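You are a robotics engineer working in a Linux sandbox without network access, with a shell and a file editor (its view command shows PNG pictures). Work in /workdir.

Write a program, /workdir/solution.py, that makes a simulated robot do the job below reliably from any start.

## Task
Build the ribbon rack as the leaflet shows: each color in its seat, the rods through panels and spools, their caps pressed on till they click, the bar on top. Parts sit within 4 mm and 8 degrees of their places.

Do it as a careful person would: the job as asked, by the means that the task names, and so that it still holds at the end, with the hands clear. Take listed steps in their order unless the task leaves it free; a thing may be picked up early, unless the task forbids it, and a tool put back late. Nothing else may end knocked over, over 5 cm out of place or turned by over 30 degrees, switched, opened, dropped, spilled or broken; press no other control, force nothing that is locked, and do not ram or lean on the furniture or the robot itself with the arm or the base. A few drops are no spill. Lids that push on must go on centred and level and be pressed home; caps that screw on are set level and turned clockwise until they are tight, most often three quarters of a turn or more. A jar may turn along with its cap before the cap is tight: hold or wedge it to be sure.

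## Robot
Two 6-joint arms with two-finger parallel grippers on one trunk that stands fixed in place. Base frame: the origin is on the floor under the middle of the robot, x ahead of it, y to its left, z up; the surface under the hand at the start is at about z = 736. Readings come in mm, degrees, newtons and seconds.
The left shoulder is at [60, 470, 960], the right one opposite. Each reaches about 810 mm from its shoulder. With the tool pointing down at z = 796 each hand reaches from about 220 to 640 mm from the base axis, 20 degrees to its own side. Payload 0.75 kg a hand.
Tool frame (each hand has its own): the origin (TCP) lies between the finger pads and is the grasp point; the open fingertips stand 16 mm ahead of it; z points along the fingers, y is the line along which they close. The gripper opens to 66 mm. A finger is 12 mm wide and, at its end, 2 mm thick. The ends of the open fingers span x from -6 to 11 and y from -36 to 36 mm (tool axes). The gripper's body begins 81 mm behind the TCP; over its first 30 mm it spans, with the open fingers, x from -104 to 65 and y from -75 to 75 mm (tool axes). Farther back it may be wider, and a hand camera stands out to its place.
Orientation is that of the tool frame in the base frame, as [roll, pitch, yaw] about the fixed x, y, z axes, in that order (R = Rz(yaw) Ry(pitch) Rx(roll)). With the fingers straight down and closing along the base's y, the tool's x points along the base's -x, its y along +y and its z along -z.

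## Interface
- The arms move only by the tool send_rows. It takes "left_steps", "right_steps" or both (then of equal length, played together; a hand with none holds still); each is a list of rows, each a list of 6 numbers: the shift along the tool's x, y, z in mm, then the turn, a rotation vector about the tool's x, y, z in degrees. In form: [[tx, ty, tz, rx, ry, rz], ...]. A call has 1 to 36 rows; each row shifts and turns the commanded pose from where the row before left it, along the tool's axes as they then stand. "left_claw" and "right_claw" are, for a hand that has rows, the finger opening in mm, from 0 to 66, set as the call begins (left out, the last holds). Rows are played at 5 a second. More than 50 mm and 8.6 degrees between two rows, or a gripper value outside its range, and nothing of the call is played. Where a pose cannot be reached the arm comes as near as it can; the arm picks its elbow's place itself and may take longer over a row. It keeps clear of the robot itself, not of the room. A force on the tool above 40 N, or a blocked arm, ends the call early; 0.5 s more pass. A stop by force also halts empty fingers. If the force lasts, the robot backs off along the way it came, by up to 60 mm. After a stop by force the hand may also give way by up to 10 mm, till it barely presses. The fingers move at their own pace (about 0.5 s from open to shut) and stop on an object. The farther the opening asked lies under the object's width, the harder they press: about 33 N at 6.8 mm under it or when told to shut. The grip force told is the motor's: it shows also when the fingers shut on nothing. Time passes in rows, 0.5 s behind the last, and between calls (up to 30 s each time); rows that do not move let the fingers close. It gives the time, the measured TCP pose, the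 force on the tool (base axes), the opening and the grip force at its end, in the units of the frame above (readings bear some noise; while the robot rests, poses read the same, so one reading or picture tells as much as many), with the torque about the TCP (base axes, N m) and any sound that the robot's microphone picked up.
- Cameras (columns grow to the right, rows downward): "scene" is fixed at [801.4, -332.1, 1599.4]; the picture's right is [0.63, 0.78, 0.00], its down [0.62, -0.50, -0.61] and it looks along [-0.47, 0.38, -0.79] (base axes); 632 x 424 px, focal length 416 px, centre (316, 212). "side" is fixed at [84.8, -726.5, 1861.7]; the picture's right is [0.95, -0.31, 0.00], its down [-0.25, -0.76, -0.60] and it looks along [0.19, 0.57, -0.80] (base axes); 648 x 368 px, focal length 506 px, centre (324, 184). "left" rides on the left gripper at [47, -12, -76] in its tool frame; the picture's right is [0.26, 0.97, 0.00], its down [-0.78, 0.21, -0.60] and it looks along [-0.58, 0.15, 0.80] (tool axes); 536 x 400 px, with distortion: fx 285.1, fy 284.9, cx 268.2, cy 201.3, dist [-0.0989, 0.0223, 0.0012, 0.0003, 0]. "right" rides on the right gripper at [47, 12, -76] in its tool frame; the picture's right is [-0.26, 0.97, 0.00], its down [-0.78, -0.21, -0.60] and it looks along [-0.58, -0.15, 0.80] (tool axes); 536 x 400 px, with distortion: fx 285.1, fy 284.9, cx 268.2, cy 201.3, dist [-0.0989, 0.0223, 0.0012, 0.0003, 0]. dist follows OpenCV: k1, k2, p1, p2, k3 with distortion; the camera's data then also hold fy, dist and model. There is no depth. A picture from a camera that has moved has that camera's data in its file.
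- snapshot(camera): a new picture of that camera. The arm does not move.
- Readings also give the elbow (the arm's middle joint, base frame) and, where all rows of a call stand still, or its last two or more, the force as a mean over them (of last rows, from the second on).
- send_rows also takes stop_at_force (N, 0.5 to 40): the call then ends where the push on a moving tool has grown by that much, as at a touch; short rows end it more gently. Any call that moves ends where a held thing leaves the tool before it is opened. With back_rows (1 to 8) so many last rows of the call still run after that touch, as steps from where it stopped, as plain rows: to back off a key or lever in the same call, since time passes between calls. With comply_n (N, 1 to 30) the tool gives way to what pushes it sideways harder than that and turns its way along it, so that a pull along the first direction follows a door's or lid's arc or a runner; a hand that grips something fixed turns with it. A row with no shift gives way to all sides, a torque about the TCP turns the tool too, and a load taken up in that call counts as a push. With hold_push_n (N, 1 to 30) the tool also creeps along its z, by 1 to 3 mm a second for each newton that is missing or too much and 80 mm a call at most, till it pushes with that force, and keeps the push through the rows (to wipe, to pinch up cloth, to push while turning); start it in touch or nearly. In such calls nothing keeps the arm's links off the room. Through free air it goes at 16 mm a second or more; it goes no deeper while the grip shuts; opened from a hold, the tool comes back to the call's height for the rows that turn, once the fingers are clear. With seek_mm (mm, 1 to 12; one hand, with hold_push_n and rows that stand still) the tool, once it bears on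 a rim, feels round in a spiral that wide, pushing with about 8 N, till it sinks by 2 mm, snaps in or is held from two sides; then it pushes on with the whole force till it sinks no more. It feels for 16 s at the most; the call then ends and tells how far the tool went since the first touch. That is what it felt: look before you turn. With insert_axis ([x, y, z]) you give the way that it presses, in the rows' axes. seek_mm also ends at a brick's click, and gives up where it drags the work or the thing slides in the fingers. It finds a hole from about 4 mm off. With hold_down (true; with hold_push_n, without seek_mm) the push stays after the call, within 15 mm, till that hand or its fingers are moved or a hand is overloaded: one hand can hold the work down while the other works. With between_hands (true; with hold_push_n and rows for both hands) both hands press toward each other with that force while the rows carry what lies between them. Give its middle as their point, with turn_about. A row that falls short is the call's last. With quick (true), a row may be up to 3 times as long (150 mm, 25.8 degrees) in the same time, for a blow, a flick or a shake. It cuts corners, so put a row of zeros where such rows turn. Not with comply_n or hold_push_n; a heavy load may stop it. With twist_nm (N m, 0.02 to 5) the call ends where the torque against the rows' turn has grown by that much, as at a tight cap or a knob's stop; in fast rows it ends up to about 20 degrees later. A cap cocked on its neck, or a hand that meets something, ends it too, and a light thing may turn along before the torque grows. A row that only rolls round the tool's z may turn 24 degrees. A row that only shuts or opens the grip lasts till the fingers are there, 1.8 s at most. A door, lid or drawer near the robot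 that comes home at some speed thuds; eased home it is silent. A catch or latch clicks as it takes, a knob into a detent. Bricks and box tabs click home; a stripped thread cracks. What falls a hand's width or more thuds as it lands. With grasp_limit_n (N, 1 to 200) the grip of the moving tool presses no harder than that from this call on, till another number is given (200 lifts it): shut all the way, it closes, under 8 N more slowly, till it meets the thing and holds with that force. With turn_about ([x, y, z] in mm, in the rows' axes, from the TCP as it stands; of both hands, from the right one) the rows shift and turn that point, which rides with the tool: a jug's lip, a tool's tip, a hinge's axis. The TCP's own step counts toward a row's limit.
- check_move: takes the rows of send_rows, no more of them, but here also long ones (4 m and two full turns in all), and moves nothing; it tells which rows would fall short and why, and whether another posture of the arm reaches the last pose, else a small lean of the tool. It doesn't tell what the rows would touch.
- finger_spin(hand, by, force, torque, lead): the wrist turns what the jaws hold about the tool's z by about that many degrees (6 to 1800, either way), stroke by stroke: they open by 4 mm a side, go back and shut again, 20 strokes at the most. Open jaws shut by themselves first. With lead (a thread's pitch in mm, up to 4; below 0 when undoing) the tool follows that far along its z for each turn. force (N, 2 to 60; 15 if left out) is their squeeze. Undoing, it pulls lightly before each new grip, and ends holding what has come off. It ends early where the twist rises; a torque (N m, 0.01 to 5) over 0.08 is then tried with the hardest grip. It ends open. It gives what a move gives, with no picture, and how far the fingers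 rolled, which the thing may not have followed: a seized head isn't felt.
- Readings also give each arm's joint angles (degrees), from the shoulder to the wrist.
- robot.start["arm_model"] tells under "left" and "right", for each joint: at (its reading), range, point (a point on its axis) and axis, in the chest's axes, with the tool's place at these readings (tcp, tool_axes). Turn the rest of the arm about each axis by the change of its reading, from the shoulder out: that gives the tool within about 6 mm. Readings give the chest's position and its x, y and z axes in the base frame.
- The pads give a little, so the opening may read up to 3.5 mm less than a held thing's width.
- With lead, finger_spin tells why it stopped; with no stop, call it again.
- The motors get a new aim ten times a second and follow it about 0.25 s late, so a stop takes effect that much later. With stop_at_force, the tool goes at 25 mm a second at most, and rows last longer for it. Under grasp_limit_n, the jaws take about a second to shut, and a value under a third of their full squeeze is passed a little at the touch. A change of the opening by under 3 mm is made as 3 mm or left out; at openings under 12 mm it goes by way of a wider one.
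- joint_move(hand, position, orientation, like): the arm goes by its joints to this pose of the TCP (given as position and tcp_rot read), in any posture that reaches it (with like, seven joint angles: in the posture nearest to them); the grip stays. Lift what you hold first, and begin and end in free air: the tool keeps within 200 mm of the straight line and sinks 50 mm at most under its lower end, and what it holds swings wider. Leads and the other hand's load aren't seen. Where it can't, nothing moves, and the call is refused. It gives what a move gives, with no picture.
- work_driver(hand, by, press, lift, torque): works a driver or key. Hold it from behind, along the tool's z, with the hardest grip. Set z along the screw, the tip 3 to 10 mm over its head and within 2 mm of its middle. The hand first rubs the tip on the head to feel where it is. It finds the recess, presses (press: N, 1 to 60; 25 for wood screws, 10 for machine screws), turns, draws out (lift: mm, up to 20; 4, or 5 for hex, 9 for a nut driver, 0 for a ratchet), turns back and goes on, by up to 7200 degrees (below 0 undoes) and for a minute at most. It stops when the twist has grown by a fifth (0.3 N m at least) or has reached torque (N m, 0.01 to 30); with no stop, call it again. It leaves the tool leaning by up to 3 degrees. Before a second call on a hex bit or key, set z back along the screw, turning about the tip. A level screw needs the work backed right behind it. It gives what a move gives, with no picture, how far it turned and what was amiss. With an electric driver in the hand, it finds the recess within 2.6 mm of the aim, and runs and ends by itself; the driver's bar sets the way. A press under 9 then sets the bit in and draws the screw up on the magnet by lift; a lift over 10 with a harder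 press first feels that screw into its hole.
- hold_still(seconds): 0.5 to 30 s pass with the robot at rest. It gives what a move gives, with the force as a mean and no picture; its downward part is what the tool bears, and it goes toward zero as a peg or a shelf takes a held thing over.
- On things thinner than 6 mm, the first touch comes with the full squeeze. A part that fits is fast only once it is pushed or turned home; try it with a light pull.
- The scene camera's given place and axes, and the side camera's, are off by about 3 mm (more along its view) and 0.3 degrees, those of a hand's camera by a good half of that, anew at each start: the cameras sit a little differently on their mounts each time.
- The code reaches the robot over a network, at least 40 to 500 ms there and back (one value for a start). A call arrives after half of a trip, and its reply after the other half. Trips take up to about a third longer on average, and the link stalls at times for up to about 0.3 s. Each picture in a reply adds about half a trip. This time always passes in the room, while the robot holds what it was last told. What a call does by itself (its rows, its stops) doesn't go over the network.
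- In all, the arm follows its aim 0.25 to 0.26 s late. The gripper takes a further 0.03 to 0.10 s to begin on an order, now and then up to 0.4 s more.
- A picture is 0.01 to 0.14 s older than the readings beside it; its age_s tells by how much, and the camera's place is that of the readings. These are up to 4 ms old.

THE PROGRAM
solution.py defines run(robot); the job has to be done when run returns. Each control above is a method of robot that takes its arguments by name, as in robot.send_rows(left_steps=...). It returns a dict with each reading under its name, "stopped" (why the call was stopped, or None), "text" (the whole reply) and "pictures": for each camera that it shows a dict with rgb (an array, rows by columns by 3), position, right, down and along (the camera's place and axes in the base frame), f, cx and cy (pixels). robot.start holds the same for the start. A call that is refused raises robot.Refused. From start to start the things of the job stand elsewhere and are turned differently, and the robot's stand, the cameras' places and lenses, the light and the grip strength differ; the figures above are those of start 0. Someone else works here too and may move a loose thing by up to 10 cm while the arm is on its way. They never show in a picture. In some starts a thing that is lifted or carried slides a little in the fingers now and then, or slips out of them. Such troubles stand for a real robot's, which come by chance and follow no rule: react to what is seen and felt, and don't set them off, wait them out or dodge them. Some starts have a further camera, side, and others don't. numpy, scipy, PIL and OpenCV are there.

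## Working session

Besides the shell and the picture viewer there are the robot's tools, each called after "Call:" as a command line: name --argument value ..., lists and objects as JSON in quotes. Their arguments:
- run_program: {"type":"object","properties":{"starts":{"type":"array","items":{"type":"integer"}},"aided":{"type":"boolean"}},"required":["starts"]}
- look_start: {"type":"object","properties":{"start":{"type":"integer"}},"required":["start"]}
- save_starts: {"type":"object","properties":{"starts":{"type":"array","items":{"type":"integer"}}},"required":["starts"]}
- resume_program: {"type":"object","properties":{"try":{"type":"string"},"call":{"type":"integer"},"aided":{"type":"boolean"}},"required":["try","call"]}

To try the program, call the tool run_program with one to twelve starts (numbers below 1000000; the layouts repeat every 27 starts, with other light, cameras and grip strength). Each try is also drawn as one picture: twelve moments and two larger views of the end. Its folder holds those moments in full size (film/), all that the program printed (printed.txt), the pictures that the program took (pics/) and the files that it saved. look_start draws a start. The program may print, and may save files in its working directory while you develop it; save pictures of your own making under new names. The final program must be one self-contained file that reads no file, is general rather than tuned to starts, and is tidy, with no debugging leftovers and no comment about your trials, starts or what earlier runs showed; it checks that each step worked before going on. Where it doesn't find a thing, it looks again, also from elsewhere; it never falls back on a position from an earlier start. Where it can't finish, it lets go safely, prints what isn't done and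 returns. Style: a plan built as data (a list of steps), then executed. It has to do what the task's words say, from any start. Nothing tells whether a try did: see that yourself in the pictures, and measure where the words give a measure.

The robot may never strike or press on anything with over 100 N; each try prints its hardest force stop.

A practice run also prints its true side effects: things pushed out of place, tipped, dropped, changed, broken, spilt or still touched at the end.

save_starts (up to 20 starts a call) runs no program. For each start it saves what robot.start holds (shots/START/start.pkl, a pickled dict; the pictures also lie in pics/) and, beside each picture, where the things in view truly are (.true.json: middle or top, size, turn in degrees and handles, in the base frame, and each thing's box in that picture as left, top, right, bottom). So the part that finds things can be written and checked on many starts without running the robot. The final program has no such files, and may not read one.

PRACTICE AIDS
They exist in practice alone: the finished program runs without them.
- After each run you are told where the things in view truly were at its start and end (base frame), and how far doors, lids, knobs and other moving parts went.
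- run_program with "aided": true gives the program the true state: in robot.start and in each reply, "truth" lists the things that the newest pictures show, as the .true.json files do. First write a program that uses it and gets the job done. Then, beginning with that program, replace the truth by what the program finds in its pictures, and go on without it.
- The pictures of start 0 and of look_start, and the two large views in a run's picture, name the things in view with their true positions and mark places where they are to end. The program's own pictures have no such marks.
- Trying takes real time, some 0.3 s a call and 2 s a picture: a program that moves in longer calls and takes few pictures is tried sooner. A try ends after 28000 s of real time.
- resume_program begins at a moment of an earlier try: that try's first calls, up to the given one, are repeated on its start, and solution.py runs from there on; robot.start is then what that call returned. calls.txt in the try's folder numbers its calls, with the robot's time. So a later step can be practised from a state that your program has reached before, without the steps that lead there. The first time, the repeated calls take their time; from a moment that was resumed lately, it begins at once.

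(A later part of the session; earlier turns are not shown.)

```bash
cd /workdir/dev && cat src/70_drive.py src/72_reach.py src/75_body.py src/80_moves.py src/82_choose.py
```

```text
# ---------------------------------------------------------------------------------------------------
# Driving the soft joints

GIVE = np.array([0.25, 0.22, 0.25, 1.4, 0.55, 5.0]) * DEG  # per N m
SAG = np.array([0, 0.17, 0.15, 1.4, 0.85, 0]) * DEG  # per N m of the arm's own weight
FRICTION = np.array([0.3, 0.33, 0.47, 0.2, 0.25, 0.35]) * DEG  # lead that a joint needs to move
FRICTION_BY_LOAD = np.array([0, 0.06, 0, 0, 0, 0]) * DEG
LEAST_TURN = np.array([0.05, 0.04, 0.05, 0.1, 0.08, 0.15]) * DEG
AIM_SCATTER = play(0.4, 0.12)  # by which the robot misses a commanded pose, anew with each move
ROW_SHIFT, ROW_TURN, MOST_ROWS = 48.0, 8.3 * DEG, 36
STILL = [0.0] * 6


class Drive:
    """Turns wanted joint readings into rows, and learns by how much a command has to lead each joint."""

    def __init__(self, hand, joints):
        self.hand = hand
        self.leads = np.r_[np.zeros(6), FRICTION]  # leads to one side, and leads to the side that a joint moves to
        self.covariance = np.diag(np.repeat([0.2 * DEG, 0.12 * DEG], 6) ** 2)
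        self.lose_track(joints)

    def _command_for(self, joints, torques=0.0):
        weight = gravity_torques(self.hand, joints)
        friction = self.leads[6:] + FRICTION_BY_LOAD * np.abs(weight)
        return tool_pose(self.hand, joints - SAG * weight + self.leads[:6] + self.way * friction + GIVE * torques)

    def lose_track(self, joints):
        """The robot has set the commanded pose itself, so it can only be guessed."""
        self.way, self.aim, self.turned_at = np.zeros(6), joints, joints
        self.command, self.exact = self._command_for(joints), False

    def rows(self, start, path, torques=0.0):
        """Rows along a path of joint readings. The first one only takes up the joints' friction."""
        torques = np.broadcast_to(torques, (len(path) + 1, 6))
        ahead = path[min(1, len(path) - 1)] - start
        self.way = np.where(np.abs(ahead) > LEAST_TURN, 0.75 * np.sign(ahead), 0.4 * np.sign(self.way))
        self.aim = self.turned_at = start
        rows = self._rows_to(self._command_for(start, torques[0]))
        for joints, load in zip(path, torques[1:]):
            side = np.sign(joints - self.aim)
            way = np.where(np.abs(joints - self.aim) > LEAST_TURN, side, self.way)
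            self.turned_at = np.where(way == self.way, self.turned_at, self.aim)
            self.way, self.aim = way, np.where(way == side, joints, self.aim)
            rows += self._rows_to(self._command_for(self.aim, load))
        return rows

    def _rows_to(self, pose):
        distance, angle = gap_between(self.command, pose)
        rows = []
        for left in range(int(max(distance / ROW_SHIFT, angle / ROW_TURN)) + 1, 0, -1):
            step = step_between(self.command, pose) / left
            rows.append(np.r_[step[:3].round(1), (step[3:] / DEG).round(2)].tolist())
            self.command = self.command @ from_step(rows[-1] * play(1, 1))
        return rows

    def learn(self, start, reached):
        """After a move through free air: corrects the leads by how far the driven joints fell short."""
        drift = min(1, 0.015 + np.linalg.norm(reached - start) / (60 * DEG))
        self.covariance += np.diag(np.repeat([0.15 * DEG, 0.05 * DEG], 6) ** 2) * drift
        root = np.linalg.pinv(joint_twists(self.hand, reached)) @ adjoint(tool_pose(self.hand, reached)) * AIM_SCATTER
        scatter = np.sum(root ** 2, 1)
        sticking = 2 * scatter ** 2 / (scatter + (self.aim - self.turned_at) ** 2)
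        noise = root @ root.T + np.diag(sticking + (0.04 * DEG) ** 2)
        driven = np.abs(self.way) == 1
        slopes = np.c_[np.eye(6), np.diag(self.way)][driven]
        spread = self.covariance @ slopes.T
        gain = spread @ np.linalg.inv(slopes @ spread + noise[np.ix_(driven, driven)])
        self.leads += gain @ (self.aim - reached)[driven]
        self.covariance -= gain @ spread.T


def paced(hand, waypoints, pace):
    """Joint angles along the waypoints, about pace mm apart, and closer together toward both ends."""
    poses = [tool_pose(hand, joints) for joints in waypoints]
    gaps = np.array([gap_between(a, b) for a, b in zip(poses, poses[1:])])
    lengths = np.c_[gaps * (1, 260), 200 * np.abs(np.diff(waypoints, axis=0))].max(1)
    marks = np.r_[0, np.cumsum(lengths / pace + 1e-9)]
    count = int(marks[-1] + min(2.5, marks[-1])) + 1
    strides = np.minimum(np.minimum(np.arange(1, count + 1) / 2, np.arange(count, 0, -1) ** 1.5 / 8), 1)
    at = np.cumsum(strides) * marks[-1] / strides.sum()
    return np.stack([np.interp(at, marks, angles) for angles in np.transpose(waypoints)], 1)


# ---------------------------------------------------------------------------------------------------
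# What a hand can reach, and how

JOINT_RANGE = np.array([[-120, -60, 22, -165, 9, -166], [120, 66, 170, 165, 120, 166]]) * DEG
EASY_MARGIN = np.array([10, 8, 38, 40, 22, 25]) * DEG
PLATFORM = Shape([box((-200, 185), (-620, 620), (865, 915), "bulk")])
HAND_BULK = Shape([box((-14, 16), (-35, 35), (-20, 16), "bulk"), box((-32, 33), (-55, 55), (-72, -20), "bulk"),
                   box((-104, 65), (-75, 75), (-135, -72), "bulk"), box((-45, 40), (-40, 40), (-240, -135), "bulk")])
FOREARM_BULK = Shape([box((-40, 40), (-40, 40), (-40, 300), "bulk")])


def hand_balls(opening):
    """Spheres (x, y, z, radius) round the gripper, in the tool's axes; roomier away from the fingertips."""
    finger = [(0, 0.5, 16, 0), (9, 0.5, 16, 0), (-2, 5, 3, 4), (9, 5, 3, 4), (-5, 10, -12, 7), (8, 10, -12, 7),
              (-11, 13, -27, 11), (12, 13, -27, 11), (-21, 15, -42, 14), (21, 15, -42, 14), (0, 18, -60, 26)]
    return np.array([(x, side * (opening / 2 + y), z, radius) for x, y, z, radius in finger for side in (-1, 1)]
                    + [(x, y, -85, 22) for x in (-10, 12) for y in (-62, -31, 0, 31, 62)]
                    + [(-12, 0, -120, 45), (-5, 0, -160, 48), (0, 0, -200, 55), (-78, 0, -108, 46), (50, 0, -82, 28)])


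def part_balls(shape, pose):
    """Points (as spheres without radius) that fill the box round a shape."""
    axes = [np.linspace(low, high, 2 + int((high - low) / 22)) for low, high in zip(shape.corners.min(0),
                                                                                    shape.corners.max(0))]
    return np.insert(apply(pose, list(itertools.product(*axes))), 3, 0, axis=1)


def clearance(tools, balls, obstacles, floor):
    """For each tool pose, how far (40 mm at most) its spheres stay from the table and from (shape, pose) things."""
    middles = balls[:, :3] @ tools[:, :3, :3].transpose(0, 2, 1) + tools[:, None, :3, 3]
    radii = np.broadcast_to(balls[:, 3], middles.shape[:2])
    gaps = np.minimum(middles[..., 2] - floor - radii, 40)
    for shape, pose in obstacles:
        local = apply(inverse(pose), middles)
        outside = np.maximum(0, np.maximum(shape.corners.min(0) - local, local - shape.corners.max(0)))
        rough = np.linalg.norm(outside, axis=-1)
        near = rough - radii < gaps
        if near.any():
            exact = np.min([(local[near] @ solid.normals.T - solid.offsets).max(1) for solid in shape.solids], 0)
            exact = np.where(rough[near] > 0, np.maximum(exact, rough[near]), exact)
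            gaps[near] = np.minimum(gaps[near], exact - radii[near])
    return gaps.min(1)


def strain(hand, tools):
    """A cost for coming near the joints' limits, a stretched elbow or a straight wrist; infinite beyond."""
    joints = joints_for(hand, tools)
    margin = np.minimum(joints - JOINT_RANGE[0], JOINT_RANGE[1] - joints) / EASY_MARGIN
    return np.where(margin.min(-1) < 0, np.inf, 4 * np.sum(np.maximum(0, 1 - margin) ** 2, -1)
                    + 0.06 * joints[..., 5] ** 2 + 0.1 * joints[..., 3] ** 2)


def grips(points, leans, best_lean, depth, across=0):
    """Tool poses on a part, each with its cost. The fingertips reach by depth past one of the points.

    The fingers close along y, turned about z by across. A positive lean lowers the camera's side.
    """
    choices = list(itertools.product(points, leans))
    return (np.array([shift(*point[:3]) @ turn(Z, across * DEG) @ turn(Y, np.pi - lean * DEG) @ shift(-3, 0, depth - 16)
                      for point, lean in choices]),
            np.array([point[3] + ((lean - best_lean) / 55) ** 2 for point, lean in choices]))


SPINS = np.array([turn(X, angle * DEG) for angle in range(0, 360, 6)])
ENDS = np.array([np.eye(4), turn(Z, np.pi)])
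ROLLS = np.array([shift(y=6 * np.sign(angle)) @ turn(X, -angle * DEG) @ shift(y=-6 * np.sign(angle) - angle / 8)
                  for angle in range(-32, 33, 8)])  # by which slanting fingers roll the bar as they shut on it

# Per kind of part: its width between the fingers, the opening to approach it with, its symmetries and grips.
Handling = collections.namedtuple("Handling", "width opening symmetries grips grip_costs")
HANDLING = dict(
    spool=Handling(45, 64, (SPINS[:, None] @ ENDS).reshape(-1, 4, 4), *grips([(0, 0, 0, 0)], range(-54, 51, 8), -10, 8)),
    panel=Handling(10, 34, ENDS, *grips([(0, y, 52 - y * y / 140, (y / 60) ** 2) for y in (-28, 0, 28)],
                                        range(-64, 65, 8), 0, 12, across=90)),
    rod=Handling(22, 40, SPINS, *grips([(-10, 0, 0, 0)], range(18, 55, 4), 34, 7)),
    cap=Handling(21.6, 31, SPINS, *grips([(1.5, 0, 0, 0)], range(-46, 55, 4), 34, 4, across=180)),
    bar=Handling(12, 30, ENDS, *grips([(x, 0, 11, (x / 55) ** 2) for x in (-80, -46, -23, 0, 23, 46, 80)],
                                      range(-64, 65, 8), 10, 4)))


def free_play(name, spread):
    """The spread without the turn about a round part's own axis, which neither shows nor matters."""
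    return spread * (1, 1, 1, kind_of(name) not in ("spool", "rod", "cap"), 1, 1)


HELD_UP = 11.0  # how far short a hand never falls in free air


class Body:
    """The robot's arms and cameras, and the world that their readings keep up to date."""

    def __init__(self, robot):
        self.robot, self.world = robot, World()
        self.cameras = [camera for camera in CAMERAS if camera in robot.start["pictures"]]
        self._read(robot.start)
        self.drives = {hand: Drive(hand, self.world.joints[hand]) for hand in HANDS}
        for camera in self.cameras:
            sight = Sight(camera, Picture(robot.start["pictures"][camera]))
            if camera in HANDS:
                mount = inverse(self.world.pose(camera)) @ sight.picture.told_pose
                self.world.put(sight.frame, camera, mount, play((1.8, 1.8, 2.6), 0.2))
                sight.fit(self.world, [camera])
            else:
                self.world.put(sight.frame, None, sight.picture.told_pose, play((3, 3, 6), 0.35))

    def _read(self, reply):
        self.reply = reply
        for hand in HANDS:
            pose = shift(*reply[f"{hand}_position"])
            pose[:3, :3] = Rotation.from_euler("xyz", reply[f"{hand}_tcp_rot"], degrees=True).as_matrix()
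            joints = np.delete(reply[f"{hand}_joint angles"], 2) * DEG
            slopes = (adjoint(inverse(pose)) @ joint_twists(hand, joints))[:3]
            joints += np.linalg.pinv(slopes) @ step_between(tool_pose(hand, joints), pose)[:3]
            self.world.read_arm(hand, joints, reply[f"{hand}_gripper_width"])

    def snapshot(self, camera):
        return Sight(camera, Picture(self.robot.snapshot(camera=camera)["pictures"][camera]))

    def send(self, rows, **claws):
        """Plays the rows of one hand or of both."""
        count = max(map(len, rows.values()))
        for first in range(0, count, MOST_ROWS):
            steps = {f"{hand}_steps": (own + [STILL] * (count - len(own)))[first:first + MOST_ROWS]
                     for hand, own in rows.items()}
            self._read(self.robot.send_rows(**steps, **{f"{hand}_claw": float(claws[hand]) for hand in claws}))
            if self.reply["stopped"] or "out of reach" in self.reply["text"]:
                for hand in rows:
                    self.drives[hand].lose_track(self.world.joints[hand])
                raise Trouble(f"a move was cut short: {self.reply['stopped'] or 'out of reach'}")

    def follow(self, hand, waypoints, pace, claw=None, touching=False):
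        """Moves through joint readings."""
        drive, start = self.drives[hand], self.world.joints[hand]
        self.send({hand: drive.rows(start, paced(hand, [start, *waypoints], pace))},
                  **({} if claw is None else {hand: claw}))
        if not touching:
            if gap_between(tool_pose(hand, waypoints[-1]), tool_pose(hand, self.world.joints[hand]))[0] > HELD_UP:
                raise Trouble(f"something holds the {hand} hand up")
            drive.learn(start, self.world.joints[hand])

    def set_claw(self, hand, opening):
        self.send({hand: [STILL] * 4}, **{hand: opening})

    def regain_track(self, hand):
        """In free air: sets the commanded pose to a known one, from which rows can be reckoned."""
        drive = self.drives[hand]
        if not drive.exact:
            angles = Rotation.from_matrix(drive.command[:3, :3]).as_euler("xyz", degrees=True)
            with contextlib.suppress(self.robot.Refused):
                self._read(self.robot.joint_move(hand=hand, position=drive.command[:3, 3].tolist(),
                                                 orientation=angles.tolist(), like=self.reply[f"{hand}_joint angles"]))
                drive.exact = True


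# ---------------------------------------------------------------------------------------------------
# Moving and looking

FAST, STEADY, SLOW = 32.0, 12.0, 4.0  # mm a row
HOVER, LIFT, STAND_OFF = 60.0, 45.0, 30.0  # before a part that is taken, over its holder, before its seat
RUN_UP, LEAST_RUN, WIDE_OPEN = 16.0, 0.4 * DEG, 66.0
WELL_MATCHED, UNMATCHED = 0.5, 0.22
LOOKOUTS = [(280, 200, 20, -12), (280, 280, -40, -12), (280, 360, 0, -12), (300, 450, 50, -5), (340, 200, -30, 0),
            (400, 330, -35, 0), (330, 560, 30, -12), (440, 380, -15, -10)]  # x, y outward, turn outward, lean
PARKING = (300, 440, 0, 0)
CONVINCING = collections.defaultdict(lambda: 0.35, base=0.46, tray=0.25, cradle=0.3)
RESTING = collections.defaultdict(
    lambda: [np.eye(4)],
    spool=[shift(z=23), shift(z=11.1) @ turn(Y, 90 * DEG)],
    cap=[shift(z=10.8), shift(z=8.5) @ turn(Y, 90 * DEG), shift(z=8.5) @ turn(Y, -90 * DEG)],
    rod=[shift(z=11) @ turn(Y, 2.4 * DEG)],
    panel=[shift(z=TENON_LENGTH), shift(z=5) @ turn(Y, 90 * DEG)])


def lookout(hand, x, y, yaw, lean):
    return shift(x, -SIDE[hand] * y, 1060) @ turn(Z, -SIDE[hand] * yaw * DEG) @ turn(Y, np.pi - lean * DEG)


def other(hand):
    return HANDS[hand == "left"]


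class Mover(Body):
    """Brings hands, and what they hold, to where they are wanted, by sight."""

    def room(self, hand, tools, balls, without=()):
        """How far spheres that ride on the tool stay from everything else, for each tool pose."""
        world = self.world
        obstacles = [(SHAPES[name], world.pose(name)) for name in world.things()
                     if not {hand, *without} & set(world.lineage(name))] + [(PLATFORM, np.eye(4))]
        if other(hand) not in without:
            obstacles += [(HAND_BULK, world.pose(other(hand))),
                          (FOREARM_BULK, link_frames(other(hand), world.joints[other(hand)])[0][2])]
        return clearance(tools, balls, obstacles, world.pose("table")[2, 3])

    def _line(self, hand, start, goal):
        step = step_between(start, goal)
        count = 1 + int(np.linalg.norm(step[:3]) / 10)
        return [np.clip(self.world.readings_for(hand, start @ from_step(step * share)),
                        JOINT_RANGE[0] - 4 * DEG, JOINT_RANGE[1] + 4 * DEG) for share in np.arange(1, count + 1) / count]

    def slide(self, hand, goal, pace=STEADY, **how):
        """Moves the tool along a straight line."""
        self.follow(hand, self._line(hand, self.world.pose(hand), goal), pace, **how)

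    def travel(self, hand, goal):
        """Swings the tool to a pose in free air, as high as it takes to pass over everything. Empty fingers open."""
        world, start = self.world, self.world.pose(hand)
        load = world.things(hand)
        balls = np.vstack([hand_balls(world.opening[hand] if load else WIDE_OPEN)]
                          + [part_balls(SHAPES[name], world.pose(name, hand)) for name in load])
        routes = []
        for height in world.pose("table")[2, 3] + np.arange(80 if load else 130, 330, 25):
            up, over = (shift(z=max(0, height - pose[2, 3])) @ pose for pose in (start, goal))
            rise, fall = self._line(hand, start, up), self._line(hand, over, over) + self._line(hand, over, goal)
            swing = list(np.linspace(rise[-1], fall[0], 24))
            tools = np.array([tool_pose(hand, world.true_joints(hand, joints)) for joints in swing])
            routes.append((self.room(hand, tools, balls).min(), rise + swing + fall))
            if routes[-1][0] > 22:
                break
        self.regain_track(hand)
        for name in load:
            world.loosen(name, free_play(name, play(1, 1.5)))
        self.follow(hand, max(routes, key=lambda route: route[0])[1], FAST, None if load else WIDE_OPEN)

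    def park(self, hand):
        if gap_between(self.world.pose(hand), lookout(hand, *PARKING))[0] > 50:
            self.travel(hand, lookout(hand, *PARKING))

    def approach(self, hand, goal, way, **how):
        """Comes to a tool pose from one side, by a run-up in which every joint turns and so takes up its friction."""
        end = self.world.readings_for(hand, goal)
        run = end - self.world.readings_for(hand, shift(*RUN_UP * way) @ goal)
        run = np.where(run < -LEAST_RUN / 5, -1, 1) * np.maximum(np.abs(run), LEAST_RUN)
        self.follow(hand, [end - run, end], STEADY, **how)

    def align(self, hand, goal, way, frame, points, tolerance):
        """Approaches a tool pose till some points, given in a frame that rides on the tool, are where it wants them."""
        for attempt in range(6):
            self.approach(hand, goal, way)
            miss = apply(inverse(goal @ frame) @ self.world.pose(hand) @ frame, points) - points
            note("  align", np.abs(miss).max(0), miss.mean(0))
            if np.all(np.abs(miss) < np.multiply(tolerance, 1 + attempt / 5)):
                return

    def pursue(self, sight, name, spreads):
        """Fits a thing with all on it, allowing for ever larger motions. False if the picture belies them all."""
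        trials = []
        for spread in spreads:
            trial = self.world.copy()
            trial.loosen(name, free_play(name, spread))
            sight.fit(trial, trial.things(name))
            match, in_view = sight.edge_match(trial, trial.things(name))
            trials.append((match - 0.08 * len(trials), in_view, trial))
            if match > WELL_MATCHED or in_view < 0.1:
                break
        match, in_view, best = max(trials, key=lambda trial: trial[0])
        note("   pursue", name, np.array([t[0] for t in trials]), in_view, step_between(self.world.pose(name, sight.frame), best.pose(name, sight.frame)) / play(1, 1))
        if match > UNMATCHED:
            self.world.become(best)
        return match > UNMATCHED or in_view < 0.2

    def look(self, camera, focus):
        """Takes a picture and corrects the world by it: first what the hand holds, then the focus, then the rest."""
        sight, world = self.snapshot(camera), self.world
        held, root = world.things("left") + world.things("right"), world.lineage(focus)[-2]
        for name in sorted([root, *held], key=lambda name: world.parent[name] != camera):
            if name in held:
                self.pursue(sight, name, [play(0.15, 0.2), play(5, 12)])
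            else:
                self.insist(sight, name, [play(0, 0), play((8, 8, 0), (0, 0, 5)) if name in PACKING else play(8, 15)])
        sight.fit(world, [name for name in world.things() if name not in held + world.things(root)])
        return sight

    def insist(self, sight, name, spreads):
        if not self.pursue(sight, name, spreads):
            self.world.forget(name)
            raise Trouble(f"the {name} is not where it was")

    def watch(self, hand, point):
        """Brings an empty hand to where its camera has a good view of a point. False if there is no such place."""
        views = np.array(list(itertools.product(range(-60, 61, 15), range(5, 56, 10), range(130, 260, 30))))
        tools = np.array([shift(*point) @ turn(Z, (90 * SIDE[hand] + side) * DEG) @ turn(Y, np.pi - lean * DEG)
                          @ shift(0.35 * distance, 0, -distance) for side, lean, distance in views])
        costs = strain(hand, tools) + np.sum(((views - (0, 35, 130)) / (50, 30, 100)) ** 2, 1)
        costs[self.room(hand, tools, hand_balls(WIDE_OPEN)) < 35] = np.inf
        note("watch", views[costs.argmin()], costs.min())
        if np.isfinite(costs.min()):
            self.travel(hand, tools[costs.argmin()])
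        return np.isfinite(costs.min())

    def search(self, names, if_seen=()):
        """Finds things on the table, looking from one lookout after the other."""
        world = self.world
        for number, place in enumerate(LOOKOUTS):
            for hand in HANDS:
                self.travel(hand, lookout(hand, *place))
            sights = [self.snapshot(camera) for camera in reversed(self.cameras)]
            for sight in sights:
                sight.fit(world, world.things())
            for name in (name for name in (*names, *if_seen) if not world.lineage(name)):
                guesses = [(*guess, sight) for sight in sights for resting in RESTING[kind_of(name)]
                           for guess in sight.guesses(world, name, resting)]
                quality, guess, source = max(guesses, key=lambda guess: guess[0], default=(0, None, None))
                note("search", name, number, np.round(sorted(g[0] for g in guesses)[::-1][:6], 2), source and source.frame)
                if quality > CONVINCING[kind_of(name)] * min(1, 1.2 - number / 12):
                    world.become(guess)
                    for sight in sights:
                        if sight is not source and sight.frame.split()[0] not in HANDS:
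                            sight.fit(world, world.things(name))
            if all(world.lineage(name) for name in names) and (number >= 2 or not if_seen):
                return
        raise Trouble("cannot find the " + ", ".join(name for name in names if not world.lineage(name)))


# ---------------------------------------------------------------------------------------------------
# Choosing hands and grips

# A part's pose in a holder, the direction from which it goes in there, and over what length it is guided.
Seat = collections.namedtuple("Seat", "pose way entry holder hands", defaults=["base", HANDS])
# The tool's pose on the part before the fingers shut (aim) and after (grip), and the part's pose in the holder.
Transfer = collections.namedtuple("Transfer", "cost hand aim grip seat goal")
MOST_LEAN, STOPOVER_COST, LET_GO = 72 * DEG, 2.5, 10.0
IN_TRAY = dict(spool=(4 * SEAT_PITCH, 28.5), panel=(4 * SEAT_PITCH, 12.5 + TENON_LENGTH),
               cap=(4 * SEAT_PITCH, 15.8), bar=(SEAT_PITCH, 12.5))  # farthest x, and z


class Chooser(Mover):
    """Finds out which hand can bring a part to its seat, and with which grip."""

    def hold_costs(self, hand, name, tools, way_out, opening):
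        """For each tool pose on a part: the cost of being there, and of leaving with the part or without it."""
        lean = np.arccos(np.clip(-tools[..., 2, 2], -1, 1))
        costs, upright = np.full(lean.shape, np.inf), lean < MOST_LEAN
        if upright.any():
            tools = tools[upright]
            passed = np.array([tools, tools @ shift(z=-25), tools @ shift(z=-HOVER), shift(*way_out) @ tools])
            strains = strain(hand, passed)
            effort = (lean[upright] / (60 * DEG)) ** 2 + strains[0] + 0.4 * strains.max(0)
            for poses in passed:
                fair = np.flatnonzero(np.isfinite(effort))
                room = self.room(hand, poses[fair], hand_balls(opening), (name, other(hand)))
                effort[fair] += np.where(room > 0, (np.maximum(0, 4.5 - room) / 3) ** 2, np.inf)
            costs[upright] = effort
        return costs

    def taking_costs(self, hand, name):
        """Tool poses on a part that lead to each of its grips (one column a grip), and what they cost."""
        handling = HANDLING[kind_of(name)]
        turns = (ROLLS[:, None] @ ENDS).reshape(-1, 4, 4) if name == "bar" else handling.symmetries
        aims = turns[:, None] @ handling.grips
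        return aims, self.hold_costs(hand, name, self.world.pose(name) @ aims, LIFT * Z, handling.opening)

    def putting_costs(self, hand, name, seat, grips, opening):
        """The cost of putting a part into a seat, for each of its symmetries and each of those grips."""
        holder, symmetries = self.world.pose(seat.holder), HANDLING[kind_of(name)].symmetries
        return self.hold_costs(hand, name, holder @ seat.pose @ symmetries[:, None] @ grips,
                               holder[:3, :3] @ seat.way * (seat.entry + STAND_OFF), opening)

    def stopovers(self, name):
        """Free seats for its kind, and free places in the trays, where a part can wait to be taken anew."""
        world, kind = self.world, kind_of(name)
        places = [seat for part, seat in SEATS.items() if kind_of(part) == kind and part != name and seat.way[2]]
        if kind in IN_TRAY:
            end, height = IN_TRAY[kind]
            places += [Seat(shift(x, 0, height) @ turned, Z, 5, holder)
                       for holder in world.things() if kind_of(holder) == "tray"
                       for x in np.linspace(-end, end, 5) for turned in ENDS[:1 + (kind == "cap")]]
        parts = [(SHAPES[part], world.pose(part)) for part in world.things() if kind_of(part) in HANDLING and part != name]
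        return [place for place in places if clearance((world.pose(place.holder) @ place.pose)[None],
                                                       part_balls(SHAPES[name], np.eye(4)), parts, 0)[0] > 1]

    def choose(self, name, seat):
        """The best transfer of a part to a seat; or to a stopover, if no one grip serves well at both ends."""
        handling, holder = HANDLING[kind_of(name)], self.world.parent[name]
        if holder in HANDS:
            grips, grip_costs = self.world.pose(holder, name)[None], 0
            here = {holder: (grips[None], np.zeros((1, 1)))}
        else:
            grips, grip_costs = handling.grips, handling.grip_costs
            here = {hand: self.taking_costs(hand, name) for hand in HANDS}

        def transfer(hand, place, opening):
            (aims, taking), putting = here[hand], self.putting_costs(hand, name, place, grips, opening)
            costs = taking.min(0) + putting.min(0) + grip_costs + (0 if hand in place.hands else np.inf)
            best = costs.argmin()
            return Transfer(costs[best], hand, aims[taking[:, best].argmin(), best], grips[best], place,
                            place.pose @ handling.symmetries[putting[:, best].argmin()])

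        def by_grip(place, opening):
            return np.array([self.putting_costs(hand, name, place, handling.grips, opening).min(0) for hand in seat.hands])

        choices = [transfer(hand, seat, handling.width + LET_GO) for hand in here]
        finish = by_grip(seat, handling.width + LET_GO) + handling.grip_costs + STOPOVER_COST
        for place in self.stopovers(name) if min(choice.cost for choice in choices) > finish.min() else ():
            onward = np.min(by_grip(place, handling.opening) + finish)
            firsts = [transfer(hand, place, handling.opening) for hand in here]
            choices += [first._replace(cost=first.cost + onward) for first in firsts]
        return min(choices, key=lambda choice: choice.cost)
```

Call:
run_program --starts '[0,2,5,6,7,11]' --aided true

```text
start 0: the program ran to its end; ended at 921 s after 548 calls; force stops 0; side effects: none; picture: runs/021_start0/film.png
truly, at the start (base frame, mm): oak rack base middle [413.0, 69.0, 751.0], turned -98.0 degrees; red ribbon spool middle [322.0, 280.0, 764.0], turned -179.0 degrees; orange ribbon spool middle [342.0, -208.0, 764.0], turned -178.0 degrees; yellow ribbon spool middle [321.0, 384.0, 764.0], turned -179.0 degrees; green ribbon spool middle [339.0, -104.0, 764.0], turned -178.0 degrees; blue ribbon spool middle [345.0, -312.0, 764.0], turned -178.0 degrees; purple ribbon spool middle [322.0, 228.0, 764.0], turned -179.0 degrees; pink ribbon spool middle [344.0, -260.0, 764.0], turned -178.0 degrees; teal ribbon spool middle [320.0, 436.0, 764.0], turned -179.0 degrees; brown ribbon spool middle [341.0, -156.0, 764.0], turned -178.0 degrees; black ribbon spool middle [321.0, 332.0, 764.0], turned -179.0 degrees; white end panel middle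 [454.0, -156.0, 788.0], turned -70.0 degrees; white end panel middle [471.0, -203.0, 788.0], turned -70.0 degrees; wooden rod middle [460.0, 340.0, 755.0], turned -168.0 degrees; wooden rod middle [511.0, 351.0, 755.0], turned -168.0 degrees; oak tie bar middle [545.0, -4.0, 744.0], turned -74.0 degrees
truly, at the end (base frame, mm): oak rack base middle [418.0, 67.0, 751.0], turned -96.0 degrees; red ribbon spool middle [388.0, 123.0, 777.0], turned -6.0 degrees; orange ribbon spool middle [386.0, 97.0, 777.0], turned -6.0 degrees; yellow ribbon spool middle [383.0, 71.0, 777.0], turned -6.0 degrees; green ribbon spool middle [380.0, 45.0, 777.0], turned -6.0 degrees; blue ribbon spool middle [377.0, 19.0, 777.0], turned -6.0 degrees; purple ribbon spool middle [460.0, 115.0, 777.0], turned -6.0 degrees; pink ribbon spool middle [457.0, 89.0, 777.0], turned -6.0 degrees; teal ribbon spool middle [454.0, 63.0, 777.0], turned -7.0 degrees; brown ribbon spool middle [451.0, 37.0, 777.0], turned -6.0 degrees; black ribbon spool middle [447.0, 11.0, 777.0], turned -7.0 degrees; white end panel middle [427.0, 142.0, 788.0], turned -97.0 degrees; white end panel middle [410.0, -8.0, 788.0], turned -96.0 degrees; oak tie bar middle [419.0, 67.0, 824.0], turned -96.0 degrees; teal rod cap middle [372.0, -20.0, 776.0], turned -6.0 degrees; teal rod cap middle [443.0, -28.0, 776.0], turned 173.0 degrees
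Trouble with the first rod: the first rod does not go in
Trouble with the bar: the bar is not where it was

start 2: the program ran to its end; ended at 1220 s after 697 calls; force stops 0; side effects: none; picture: runs/021_start2/film.png
truly, at the start (base frame, mm): oak rack base middle [515.0, -17.0, 764.0], turned -85.0 degrees; red ribbon spool middle [350.0, 103.0, 777.0], turned -170.0 degrees; orange ribbon spool middle [386.0, -244.0, 777.0], turned 172.0 degrees; yellow ribbon spool middle [332.0, 206.0, 777.0], turned -170.0 degrees; green ribbon spool middle [400.0, -141.0, 777.0], turned 172.0 degrees; blue ribbon spool middle [372.0, -347.0, 777.0], turned 172.0 degrees; purple ribbon spool middle [359.0, 52.0, 777.0], turned -170.0 degrees; pink ribbon spool middle [379.0, -296.0, 777.0], turned 172.0 degrees; teal ribbon spool middle [323.0, 257.0, 777.0], turned -170.0 degrees; brown ribbon spool middle [393.0, -193.0, 777.0], turned 172.0 degrees; black ribbon spool middle [341.0, 155.0, 777.0], turned -170.0 degrees; white end panel middle [534.0, -181.0, 801.0], turned -92.0 degrees; white end panel middle [532.0, -231.0, 801.0], turned -92.0 degrees; wooden rod middle [502.0, 255.0, 768.0], turned -170.0 degrees; wooden rod middle [554.0, 264.0, 768.0], turned -170.0 degrees; oak tie bar middle [640.0, -64.0, 757.0], turned -102.0 degrees
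truly, at the end (base frame, mm): oak rack base middle [524.0, -29.0, 764.0], turned -84.0 degrees; red ribbon spool middle [482.0, 20.0, 790.0], turned 6.0 degrees; orange ribbon spool middle [484.0, -6.0, 790.0], turned 6.0 degrees; yellow ribbon spool middle [487.0, -32.0, 789.0], turned 6.0 degrees; green ribbon spool middle [491.0, -58.0, 790.0], turned 6.0 degrees; blue ribbon spool middle [494.0, -84.0, 790.0], turned 6.0 degrees; purple ribbon spool middle [555.0, 27.0, 789.0], turned 6.0 degrees; pink ribbon spool middle [557.0, 2.0, 789.0], turned 6.0 degrees; teal ribbon spool middle [560.0, -24.0, 789.0], turned 6.0 degrees; brown ribbon spool middle [563.0, -50.0, 789.0], turned 6.0 degrees; black ribbon spool middle [564.0, -76.0, 790.0], turned 6.0 degrees; white end panel middle [531.0, -103.0, 801.0], turned -84.0 degrees; white end panel middle [516.0, 46.0, 801.0], turned -84.0 degrees; wooden rod middle [488.0, -29.0, 789.0], turned -175.0 degrees; wooden rod middle [560.0, -22.0, 789.0], turned 6.0 degrees; oak tie bar middle [640.0, -64.0, 757.0], turned -102.0 degrees
Trouble with the second cap: the second cap is not where it was
Trouble with the second cap: cannot find the second cap
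Trouble with the second cap: the second cap is out of reach
Trouble with the second cap: the second cap is out of reach
Trouble with the second cap: the second cap is out of reach
Trouble with the second cap: the second cap is out of reach
Trouble with the second cap: the second cap is out of reach
step 15 <run_path>.Trouble: the second cap is not in its place after 7 attempts

start 5: the program ran to its end; ended at 839 s after 488 calls; force stops 0; side effects: none; picture: runs/021_start5/film.png
truly, at the start (base frame, mm): oak rack base middle [462.0, 98.0, 760.0], turned -76.0 degrees; red ribbon spool middle [318.0, 116.0, 773.0], turned -170.0 degrees; orange ribbon spool middle [335.0, -140.0, 773.0], turned -169.0 degrees; yellow ribbon spool middle [300.0, 219.0, 773.0], turned -170.0 degrees; green ribbon spool middle [315.0, -38.0, 773.0], turned -169.0 degrees; blue ribbon spool middle [355.0, -242.0, 773.0], turned -169.0 degrees; purple ribbon spool middle [328.0, 65.0, 773.0], turned -170.0 degrees; pink ribbon spool middle [345.0, -191.0, 773.0], turned -169.0 degrees; teal ribbon spool middle [291.0, 270.0, 773.0], turned -170.0 degrees; brown ribbon spool middle [325.0, -89.0, 773.0], turned -169.0 degrees; black ribbon spool middle [309.0, 167.0, 773.0], turned -170.0 degrees; white end panel middle [491.0, -119.0, 796.0], turned -59.0 degrees; white end panel middle [517.0, -163.0, 796.0], turned -59.0 degrees; wooden rod middle [522.0, 369.0, 764.0], turned -163.0 degrees; wooden rod middle [572.0, 384.0, 764.0], turned -163.0 degrees; oak tie bar middle [589.0, 151.0, 753.0], turned -79.0 degrees
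truly, at the end (base frame, mm): oak rack base middle [467.0, 98.0, 760.0], turned -76.0 degrees; red ribbon spool middle [420.0, 140.0, 785.0], turned 14.0 degrees; orange ribbon spool middle [426.0, 115.0, 785.0], turned -167.0 degrees; yellow ribbon spool middle [432.0, 89.0, 785.0], turned -166.0 degrees; green ribbon spool middle [439.0, 63.0, 785.0], turned -166.0 degrees; blue ribbon spool middle [445.0, 38.0, 785.0], turned 14.0 degrees; purple ribbon spool middle [488.0, 158.0, 785.0], turned 14.0 degrees; pink ribbon spool middle [496.0, 132.0, 785.0], turned 14.0 degrees; teal ribbon spool middle [501.0, 107.0, 785.0], turned 14.0 degrees; brown ribbon spool middle [509.0, 82.0, 785.0], turned 14.0 degrees; black ribbon spool middle [515.0, 56.0, 785.0], turned 14.0 degrees; white end panel middle [486.0, 24.0, 796.0], turned -76.0 degrees; white end panel middle [448.0, 170.0, 796.0], turned -76.0 degrees; wooden rod middle [431.0, 92.0, 784.0], turned -166.0 degrees; wooden rod middle [500.0, 110.0, 784.0], turned -166.0 degrees; oak tie bar middle [467.0, 97.0, 833.0], turned -76.0 degrees

start 6: the program ran to its end; ended at 771 s after 475 calls; force stops 0; side effects: none; picture: runs/021_start6/film.png
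truly, at the start (base frame, mm): oak rack base middle [468.0, 133.0, 757.0], turned -72.0 degrees; red ribbon spool middle [407.0, 343.0, 770.0], turned -180.0 degrees; orange ribbon spool middle [345.0, -43.0, 770.0], turned -170.0 degrees; yellow ribbon spool middle [407.0, 447.0, 770.0], turned -180.0 degrees; green ribbon spool middle [327.0, 59.0, 770.0], turned -170.0 degrees; blue ribbon spool middle [363.0, -146.0, 770.0], turned -170.0 degrees; purple ribbon spool middle [408.0, 291.0, 770.0], turned -180.0 degrees; pink ribbon spool middle [354.0, -95.0, 770.0], turned -170.0 degrees; teal ribbon spool middle [406.0, 499.0, 770.0], turned -180.0 degrees; brown ribbon spool middle [336.0, 8.0, 770.0], turned -170.0 degrees; black ribbon spool middle [407.0, 395.0, 770.0], turned -180.0 degrees; white end panel middle [565.0, -45.0, 793.0], turned -78.0 degrees; white end panel middle [576.0, -93.0, 793.0], turned -78.0 degrees; wooden rod middle [494.0, 402.0, 761.0], turned -165.0 degrees; wooden rod middle [545.0, 415.0, 761.0], turned -165.0 degrees; oak tie bar middle [596.0, 215.0, 750.0], turned -82.0 degrees
truly, at the end (base frame, mm): oak rack base middle [475.0, 130.0, 757.0], turned -72.0 degrees; red ribbon spool middle [426.0, 170.0, 782.0], turned 18.0 degrees; orange ribbon spool middle [434.0, 145.0, 782.0], turned 18.0 degrees; yellow ribbon spool middle [442.0, 120.0, 782.0], turned 18.0 degrees; green ribbon spool middle [450.0, 95.0, 782.0], turned 17.0 degrees; blue ribbon spool middle [457.0, 69.0, 782.0], turned 18.0 degrees; purple ribbon spool middle [493.0, 191.0, 782.0], turned -162.0 degrees; pink ribbon spool middle [501.0, 166.0, 782.0], turned -162.0 degrees; teal ribbon spool middle [510.0, 142.0, 782.0], turned 17.0 degrees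; brown ribbon spool middle [517.0, 116.0, 782.0], turned 18.0 degrees; black ribbon spool middle [525.0, 91.0, 782.0], turned 18.0 degrees; white end panel middle [499.0, 58.0, 793.0], turned -72.0 degrees; white end panel middle [453.0, 202.0, 793.0], turned -73.0 degrees; wooden rod middle [440.0, 124.0, 781.0], turned -163.0 degrees; wooden rod middle [508.0, 145.0, 781.0], turned -162.0 degrees; oak tie bar middle [476.0, 130.0, 830.0], turned -72.0 degrees

start 7: the program ran to its end; ended at 1054 s after 553 calls; force stops 0; side effects: none; picture: runs/021_start7/film.png
truly, at the start (base frame, mm): oak rack base middle [439.0, 207.0, 762.0], turned -86.0 degrees; red ribbon spool middle [318.0, 385.0, 775.0], turned -165.0 degrees; orange ribbon spool middle [330.0, -52.0, 775.0], turned -165.0 degrees; yellow ribbon spool middle [292.0, 486.0, 775.0], turned -165.0 degrees; green ribbon spool middle [303.0, 48.0, 775.0], turned -165.0 degrees; blue ribbon spool middle [356.0, -153.0, 775.0], turned -165.0 degrees; purple ribbon spool middle [331.0, 335.0, 775.0], turned -165.0 degrees; pink ribbon spool middle [343.0, -103.0, 775.0], turned -165.0 degrees; teal ribbon spool middle [278.0, 536.0, 775.0], turned -165.0 degrees; brown ribbon spool middle [316.0, -2.0, 775.0], turned -165.0 degrees; black ribbon spool middle [305.0, 436.0, 775.0], turned -165.0 degrees; white end panel middle [499.0, -4.0, 799.0], turned -87.0 degrees; white end panel middle [502.0, -54.0, 799.0], turned -87.0 degrees; wooden rod middle [494.0, 465.0, 766.0], turned -162.0 degrees; wooden rod middle [543.0, 481.0, 766.0], turned -162.0 degrees; oak tie bar middle [619.0, 178.0, 755.0], turned -67.0 degrees
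truly, at the end (base frame, mm): oak rack base middle [443.0, 205.0, 762.0], turned -84.0 degrees; red ribbon spool middle [403.0, 254.0, 787.0], turned 6.0 degrees; orange ribbon spool middle [405.0, 227.0, 788.0], turned 6.0 degrees; yellow ribbon spool middle [407.0, 202.0, 787.0], turned 5.0 degrees; green ribbon spool middle [410.0, 175.0, 787.0], turned -175.0 degrees; blue ribbon spool middle [413.0, 149.0, 788.0], turned 6.0 degrees; purple ribbon spool middle [474.0, 261.0, 787.0], turned -176.0 degrees; pink ribbon spool middle [476.0, 235.0, 788.0], turned -176.0 degrees; teal ribbon spool middle [479.0, 209.0, 788.0], turned -176.0 degrees; brown ribbon spool middle [481.0, 183.0, 787.0], turned -174.0 degrees; black ribbon spool middle [483.0, 156.0, 788.0], turned 6.0 degrees; white end panel middle [450.0, 130.0, 799.0], turned -84.0 degrees; white end panel middle [435.0, 280.0, 799.0], turned -84.0 degrees; wooden rod middle [406.0, 205.0, 787.0], turned -174.0 degrees; wooden rod middle [478.0, 212.0, 787.0], turned -174.0 degrees; oak tie bar middle [443.0, 206.0, 835.0], turned -84.0 degrees
Trouble with the first cap: the first cap has slid in the fingers
Trouble with the first cap: the first cap has slid in the fingers

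start 11: the program ran to its end; ended at 1004 s after 547 calls; force stops 0; side effects: rack cap1 is still touched; picture: runs/021_start11/film.png
truly, at the start (base frame, mm): oak rack base middle [506.0, 61.0, 764.0], turned -83.0 degrees; red ribbon spool middle [340.0, 262.0, 777.0], turned -160.0 degrees; orange ribbon spool middle [366.0, -141.0, 777.0], turned -177.0 degrees; yellow ribbon spool middle [305.0, 360.0, 777.0], turned -160.0 degrees; green ribbon spool middle [360.0, -37.0, 777.0], turned -177.0 degrees; blue ribbon spool middle [371.0, -245.0, 777.0], turned -177.0 degrees; purple ribbon spool middle [358.0, 213.0, 777.0], turned -160.0 degrees; pink ribbon spool middle [368.0, -193.0, 777.0], turned -177.0 degrees; teal ribbon spool middle [287.0, 409.0, 777.0], turned -160.0 degrees; brown ribbon spool middle [363.0, -89.0, 777.0], turned -177.0 degrees; black ribbon spool middle [323.0, 311.0, 777.0], turned -160.0 degrees; white end panel middle [497.0, -121.0, 800.0], turned -65.0 degrees; white end panel middle [518.0, -167.0, 800.0], turned -65.0 degrees; wooden rod middle [509.0, 300.0, 768.0], turned -153.0 degrees; wooden rod middle [555.0, 323.0, 768.0], turned -153.0 degrees; oak tie bar middle [651.0, 129.0, 757.0], turned -70.0 degrees
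truly, at the end (base frame, mm): oak rack base middle [506.0, 61.0, 764.0], turned -83.0 degrees; red ribbon spool middle [464.0, 109.0, 789.0], turned -173.0 degrees; orange ribbon spool middle [468.0, 82.0, 789.0], turned 7.0 degrees; yellow ribbon spool middle [471.0, 57.0, 789.0], turned 7.0 degrees; green ribbon spool middle [474.0, 30.0, 789.0], turned 7.0 degrees; blue ribbon spool middle [476.0, 5.0, 789.0], turned 7.0 degrees; purple ribbon spool middle [535.0, 117.0, 789.0], turned 7.0 degrees; pink ribbon spool middle [539.0, 92.0, 789.0], turned 7.0 degrees; teal ribbon spool middle [542.0, 65.0, 789.0], turned 7.0 degrees; brown ribbon spool middle [545.0, 39.0, 789.0], turned -173.0 degrees; black ribbon spool middle [548.0, 12.0, 789.0], turned 7.0 degrees; white end panel middle [515.0, -15.0, 800.0], turned -83.0 degrees; white end panel middle [496.0, 135.0, 800.0], turned -83.0 degrees; wooden rod middle [470.0, 61.0, 788.0], turned -173.0 degrees; wooden rod middle [540.0, 68.0, 788.0], turned 7.0 degrees; oak tie bar middle [651.0, 129.0, 757.0], turned -70.0 degrees
Trouble with the first cap: the stand is not where it was
Trouble with the first cap: a move was cut short: stopped in row 11 (right hand): the held thing left the tool; the commanded pose is now the measured one
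Trouble with the first cap: something holds the right hand up
Trouble with the first cap: something holds the right hand up
Trouble with the first cap: something holds the right hand up
Trouble with the first cap: something holds the right hand up
Trouble with the first cap: something holds the right hand up
step 14 <run_path>.Trouble: the first cap is not in its place after 7 attempts
```

View /workdir/runs/021_start5/film.png

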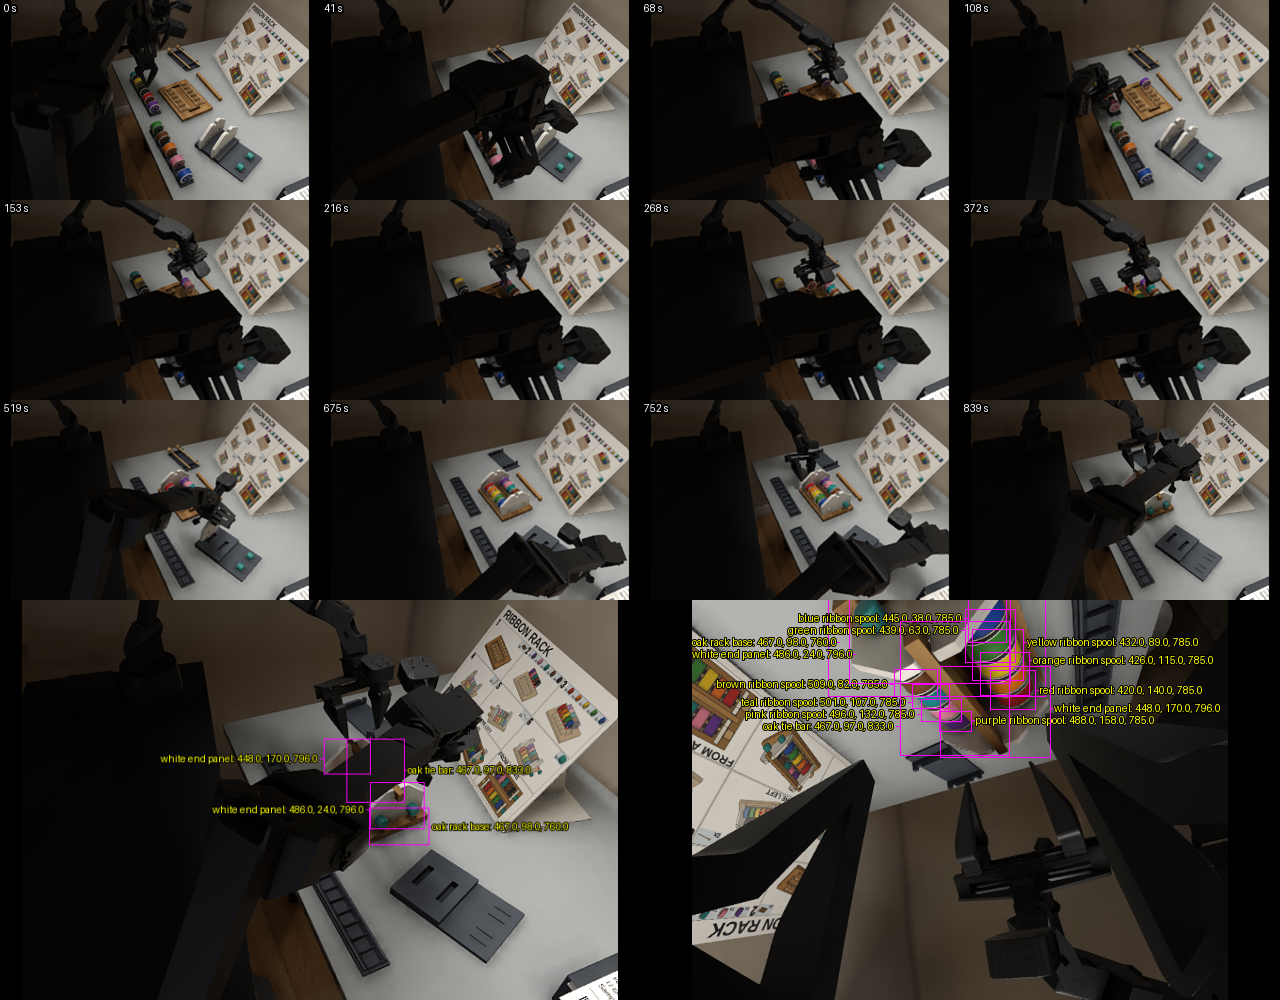

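```bash
cd /workdir/runs; ls 021_start5 021_start5/film | head -60; for s in 0 5; do echo == $s; grep -E "STEP|choice|seated|CAUGHT|TROUBLE|REPLY|watch" 021_start$s/log.txt | awk '/STEP 10/{p=1} p' | cut -c1-170; done
```

```text
021_start5:
calls.txt
ck00.pkl
ck01.pkl
ck02.pkl
ck03.pkl
ck04.pkl
ck05.pkl
ck06.pkl
ck07.pkl
ck08.pkl
ck09.pkl
ck10.pkl
ck11.pkl
ck12.pkl
ck13.pkl
ck14.pkl
ck15.pkl
ck16.pkl
ck17.pkl
film
film.png
log.txt
looks
pics
printed.txt
solution.py

021_start5/film:
00_0s.png
01_41s.png
02_68s.png
03_108s.png
04_153s.png
05_216s.png
06_268s.png
07_372s.png
08_519s.png
09_675s.png
10_752s.png
11_839s.png
== 0
[230] STEP 10 set_in ['first panel'] real 626 t 404.90
[230] choice 3.34 right base [75.5  0.  18.6] lean 8.00
[241] watch [  0  35 190] 0.55
[258] seated first panel [-0.15 -0.05 -0.22] 0.71 (0.84 0.87) (0.70 0.99)
[258] choice 0.44 left base [-75.5   0.   18.6] lean 16.00
[268] watch [  0  45 160] 0.44
[286] seated first panel [-0.04  0.31  0.12] 0.68 (0.81 0.79) (0.78 1.00)
[286] STEP 11 set_in ['second panel'] real 787 t 490.90
[286] choice 0.40 right base [75.5  0.  18.6] lean 16.00
[296] watch [  0  35 190] 0.55
[314] seated second panel [-0.21  0.03 -0.12] 0.46 (0.74 0.82) (0.70 0.99)
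[314] STEP 12 set_in ['first rod'] real 865 t 534.10
[314] choice 1.49 left base [-80.5  36.   41.4] lean 34.00
[337] CAUGHT first rod 33.14
[342] CAUGHT first rod 15.66
[345] CAUGHT first rod 15.00
[348] CAUGHT first rod 15.14
[351] CAUGHT first rod 14.65
[354] CAUGHT first rod 14.66
[357] CAUGHT first rod 14.63
[360] CAUGHT first rod 14.80
[362] TROUBLE the first rod does not go in
[365] choice 0.75 left base [-80.5  36.   41.4] lean 35.51
[382] CAUGHT first rod 3.13
[389] seated first rod [-0.22  0.14 -0.01] 0.01 (0.61 0.60) (0.91 1.00)
[389] STEP 13 set_in ['second rod'] real 1243 t 642.20
[389] choice 1.84 left base [-80.5 -36.   41.4] lean 34.00
[423] seated second rod [-1.29 -0.14 -0.04] 0.01 (0.73 0.58) (0.81 1.00)
[423] STEP 14 press_on ['first cap'] real 1341 t 693.00
[423] choice 1.24 right base [89.5 36.  41.4] lean 30.00
[453] REPLY None {'heard': 'snap'} ['heard: snap']
[461] seated first cap [ 0.48 -0.48 -1.38] 0.34 (0.52 1.00) (0.96 1.00)
[461] STEP 15 press_on ['second cap'] real 1521 t 761.80
[461] choice 5.16 right base [ 89.5 -36.   41.4] lean 22.00
[494] REPLY None {'heard': 'snap'} ['heard: snap']
[502] seated second cap [ 0.69  0.92 -1.42] 0.37 (0.59 1.00) (0.94 1.00)
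[502] STEP 16 set_in ['bar'] real 1724 t 839.90
[502] choice 1.78 right base [ 0.   0.  79.6] lean 16.00
[507] TROUBLE the bar is not where it was
[519] choice 1.73 left base [ 0.   0.  79.6] lean 24.00
[530] watch [  0  35 160] 0.21
[548] seated bar [0.11 0.18 0.65] 1.36 (0.87 0.67) (0.61 0.94)
== 5
[238] STEP 10 set_in ['first panel'] real 644 t 413.70
[238] choice 3.28 right first tray [104.8   0.   27.5] lean 16.00
[247] watch [  0  35 190] 0.59
[262] seated first panel [-0.2  -0.28  0.02] 0.80 (0.72 0.98) (0.56 0.88)
[262] choice 0.18 left base [-75.5   0.   18.6] lean 0.00
[272] watch [  0  45 160] 0.39
[289] seated first panel [ 0.01 -0.02 -0.15] 0.39 (0.80 0.88) (0.63 0.94)
[289] STEP 11 set_in ['second panel'] real 791 t 501.00
[289] choice 2.62 right base [75.5  0.  18.6] lean 32.00
[299] watch [  0  35 190] 0.55
[310] CAUGHT second panel 13.47
[326] seated second panel [-0.14  0.25  0.2 ] 0.36 (0.71 0.74) (0.45 0.98)
[326] STEP 12 set_in ['first rod'] real 904 t 557.40
[326] choice 1.44 left base [-80.5  36.   41.4] lean 34.00
[356] seated first rod [-2.03  0.07 -0.09] 0.00 (0.81 0.59) (0.78 1.00)
[356] STEP 13 set_in ['second rod'] real 1002 t 608.50
[356] choice 1.56 left base [-80.5 -36.   41.4] lean 34.00
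[373] CAUGHT second rod 119.39
[388] seated second rod [ 0.21 -0.14  0.01] 0.01 (0.54 0.60) (0.75 1.00)
[388] STEP 14 press_on ['first cap'] real 1107 t 657.30
[388] choice 1.74 right base [89.5 36.  41.4] lean 30.00
[415] REPLY None {'heard': 'snap'} ['heard: snap']
[423] seated first cap [ 0.14 -0.56 -1.58] 0.41 (0.54 1.00) (0.98 1.00)
[423] STEP 15 press_on ['second cap'] real 1278 t 724.30
[423] choice 2.87 right base [ 89.5 -36.   41.4] lean 30.00
[453] REPLY None {'heard': 'snap'} ['heard: snap']
[461] seated second cap [-0.35 -0.29  0.4 ] 0.20 (0.32 1.00) (0.93 1.00)
[461] STEP 16 set_in ['bar'] real 1472 t 794.00
[461] choice 0.89 left base [ 0.   0.  79.6] lean 24.00
[471] watch [  0  35 160] 0.19
[488] seated bar [0.14 0.29 0.27] 1.60 (0.89 0.75) (0.56 1.00)
```

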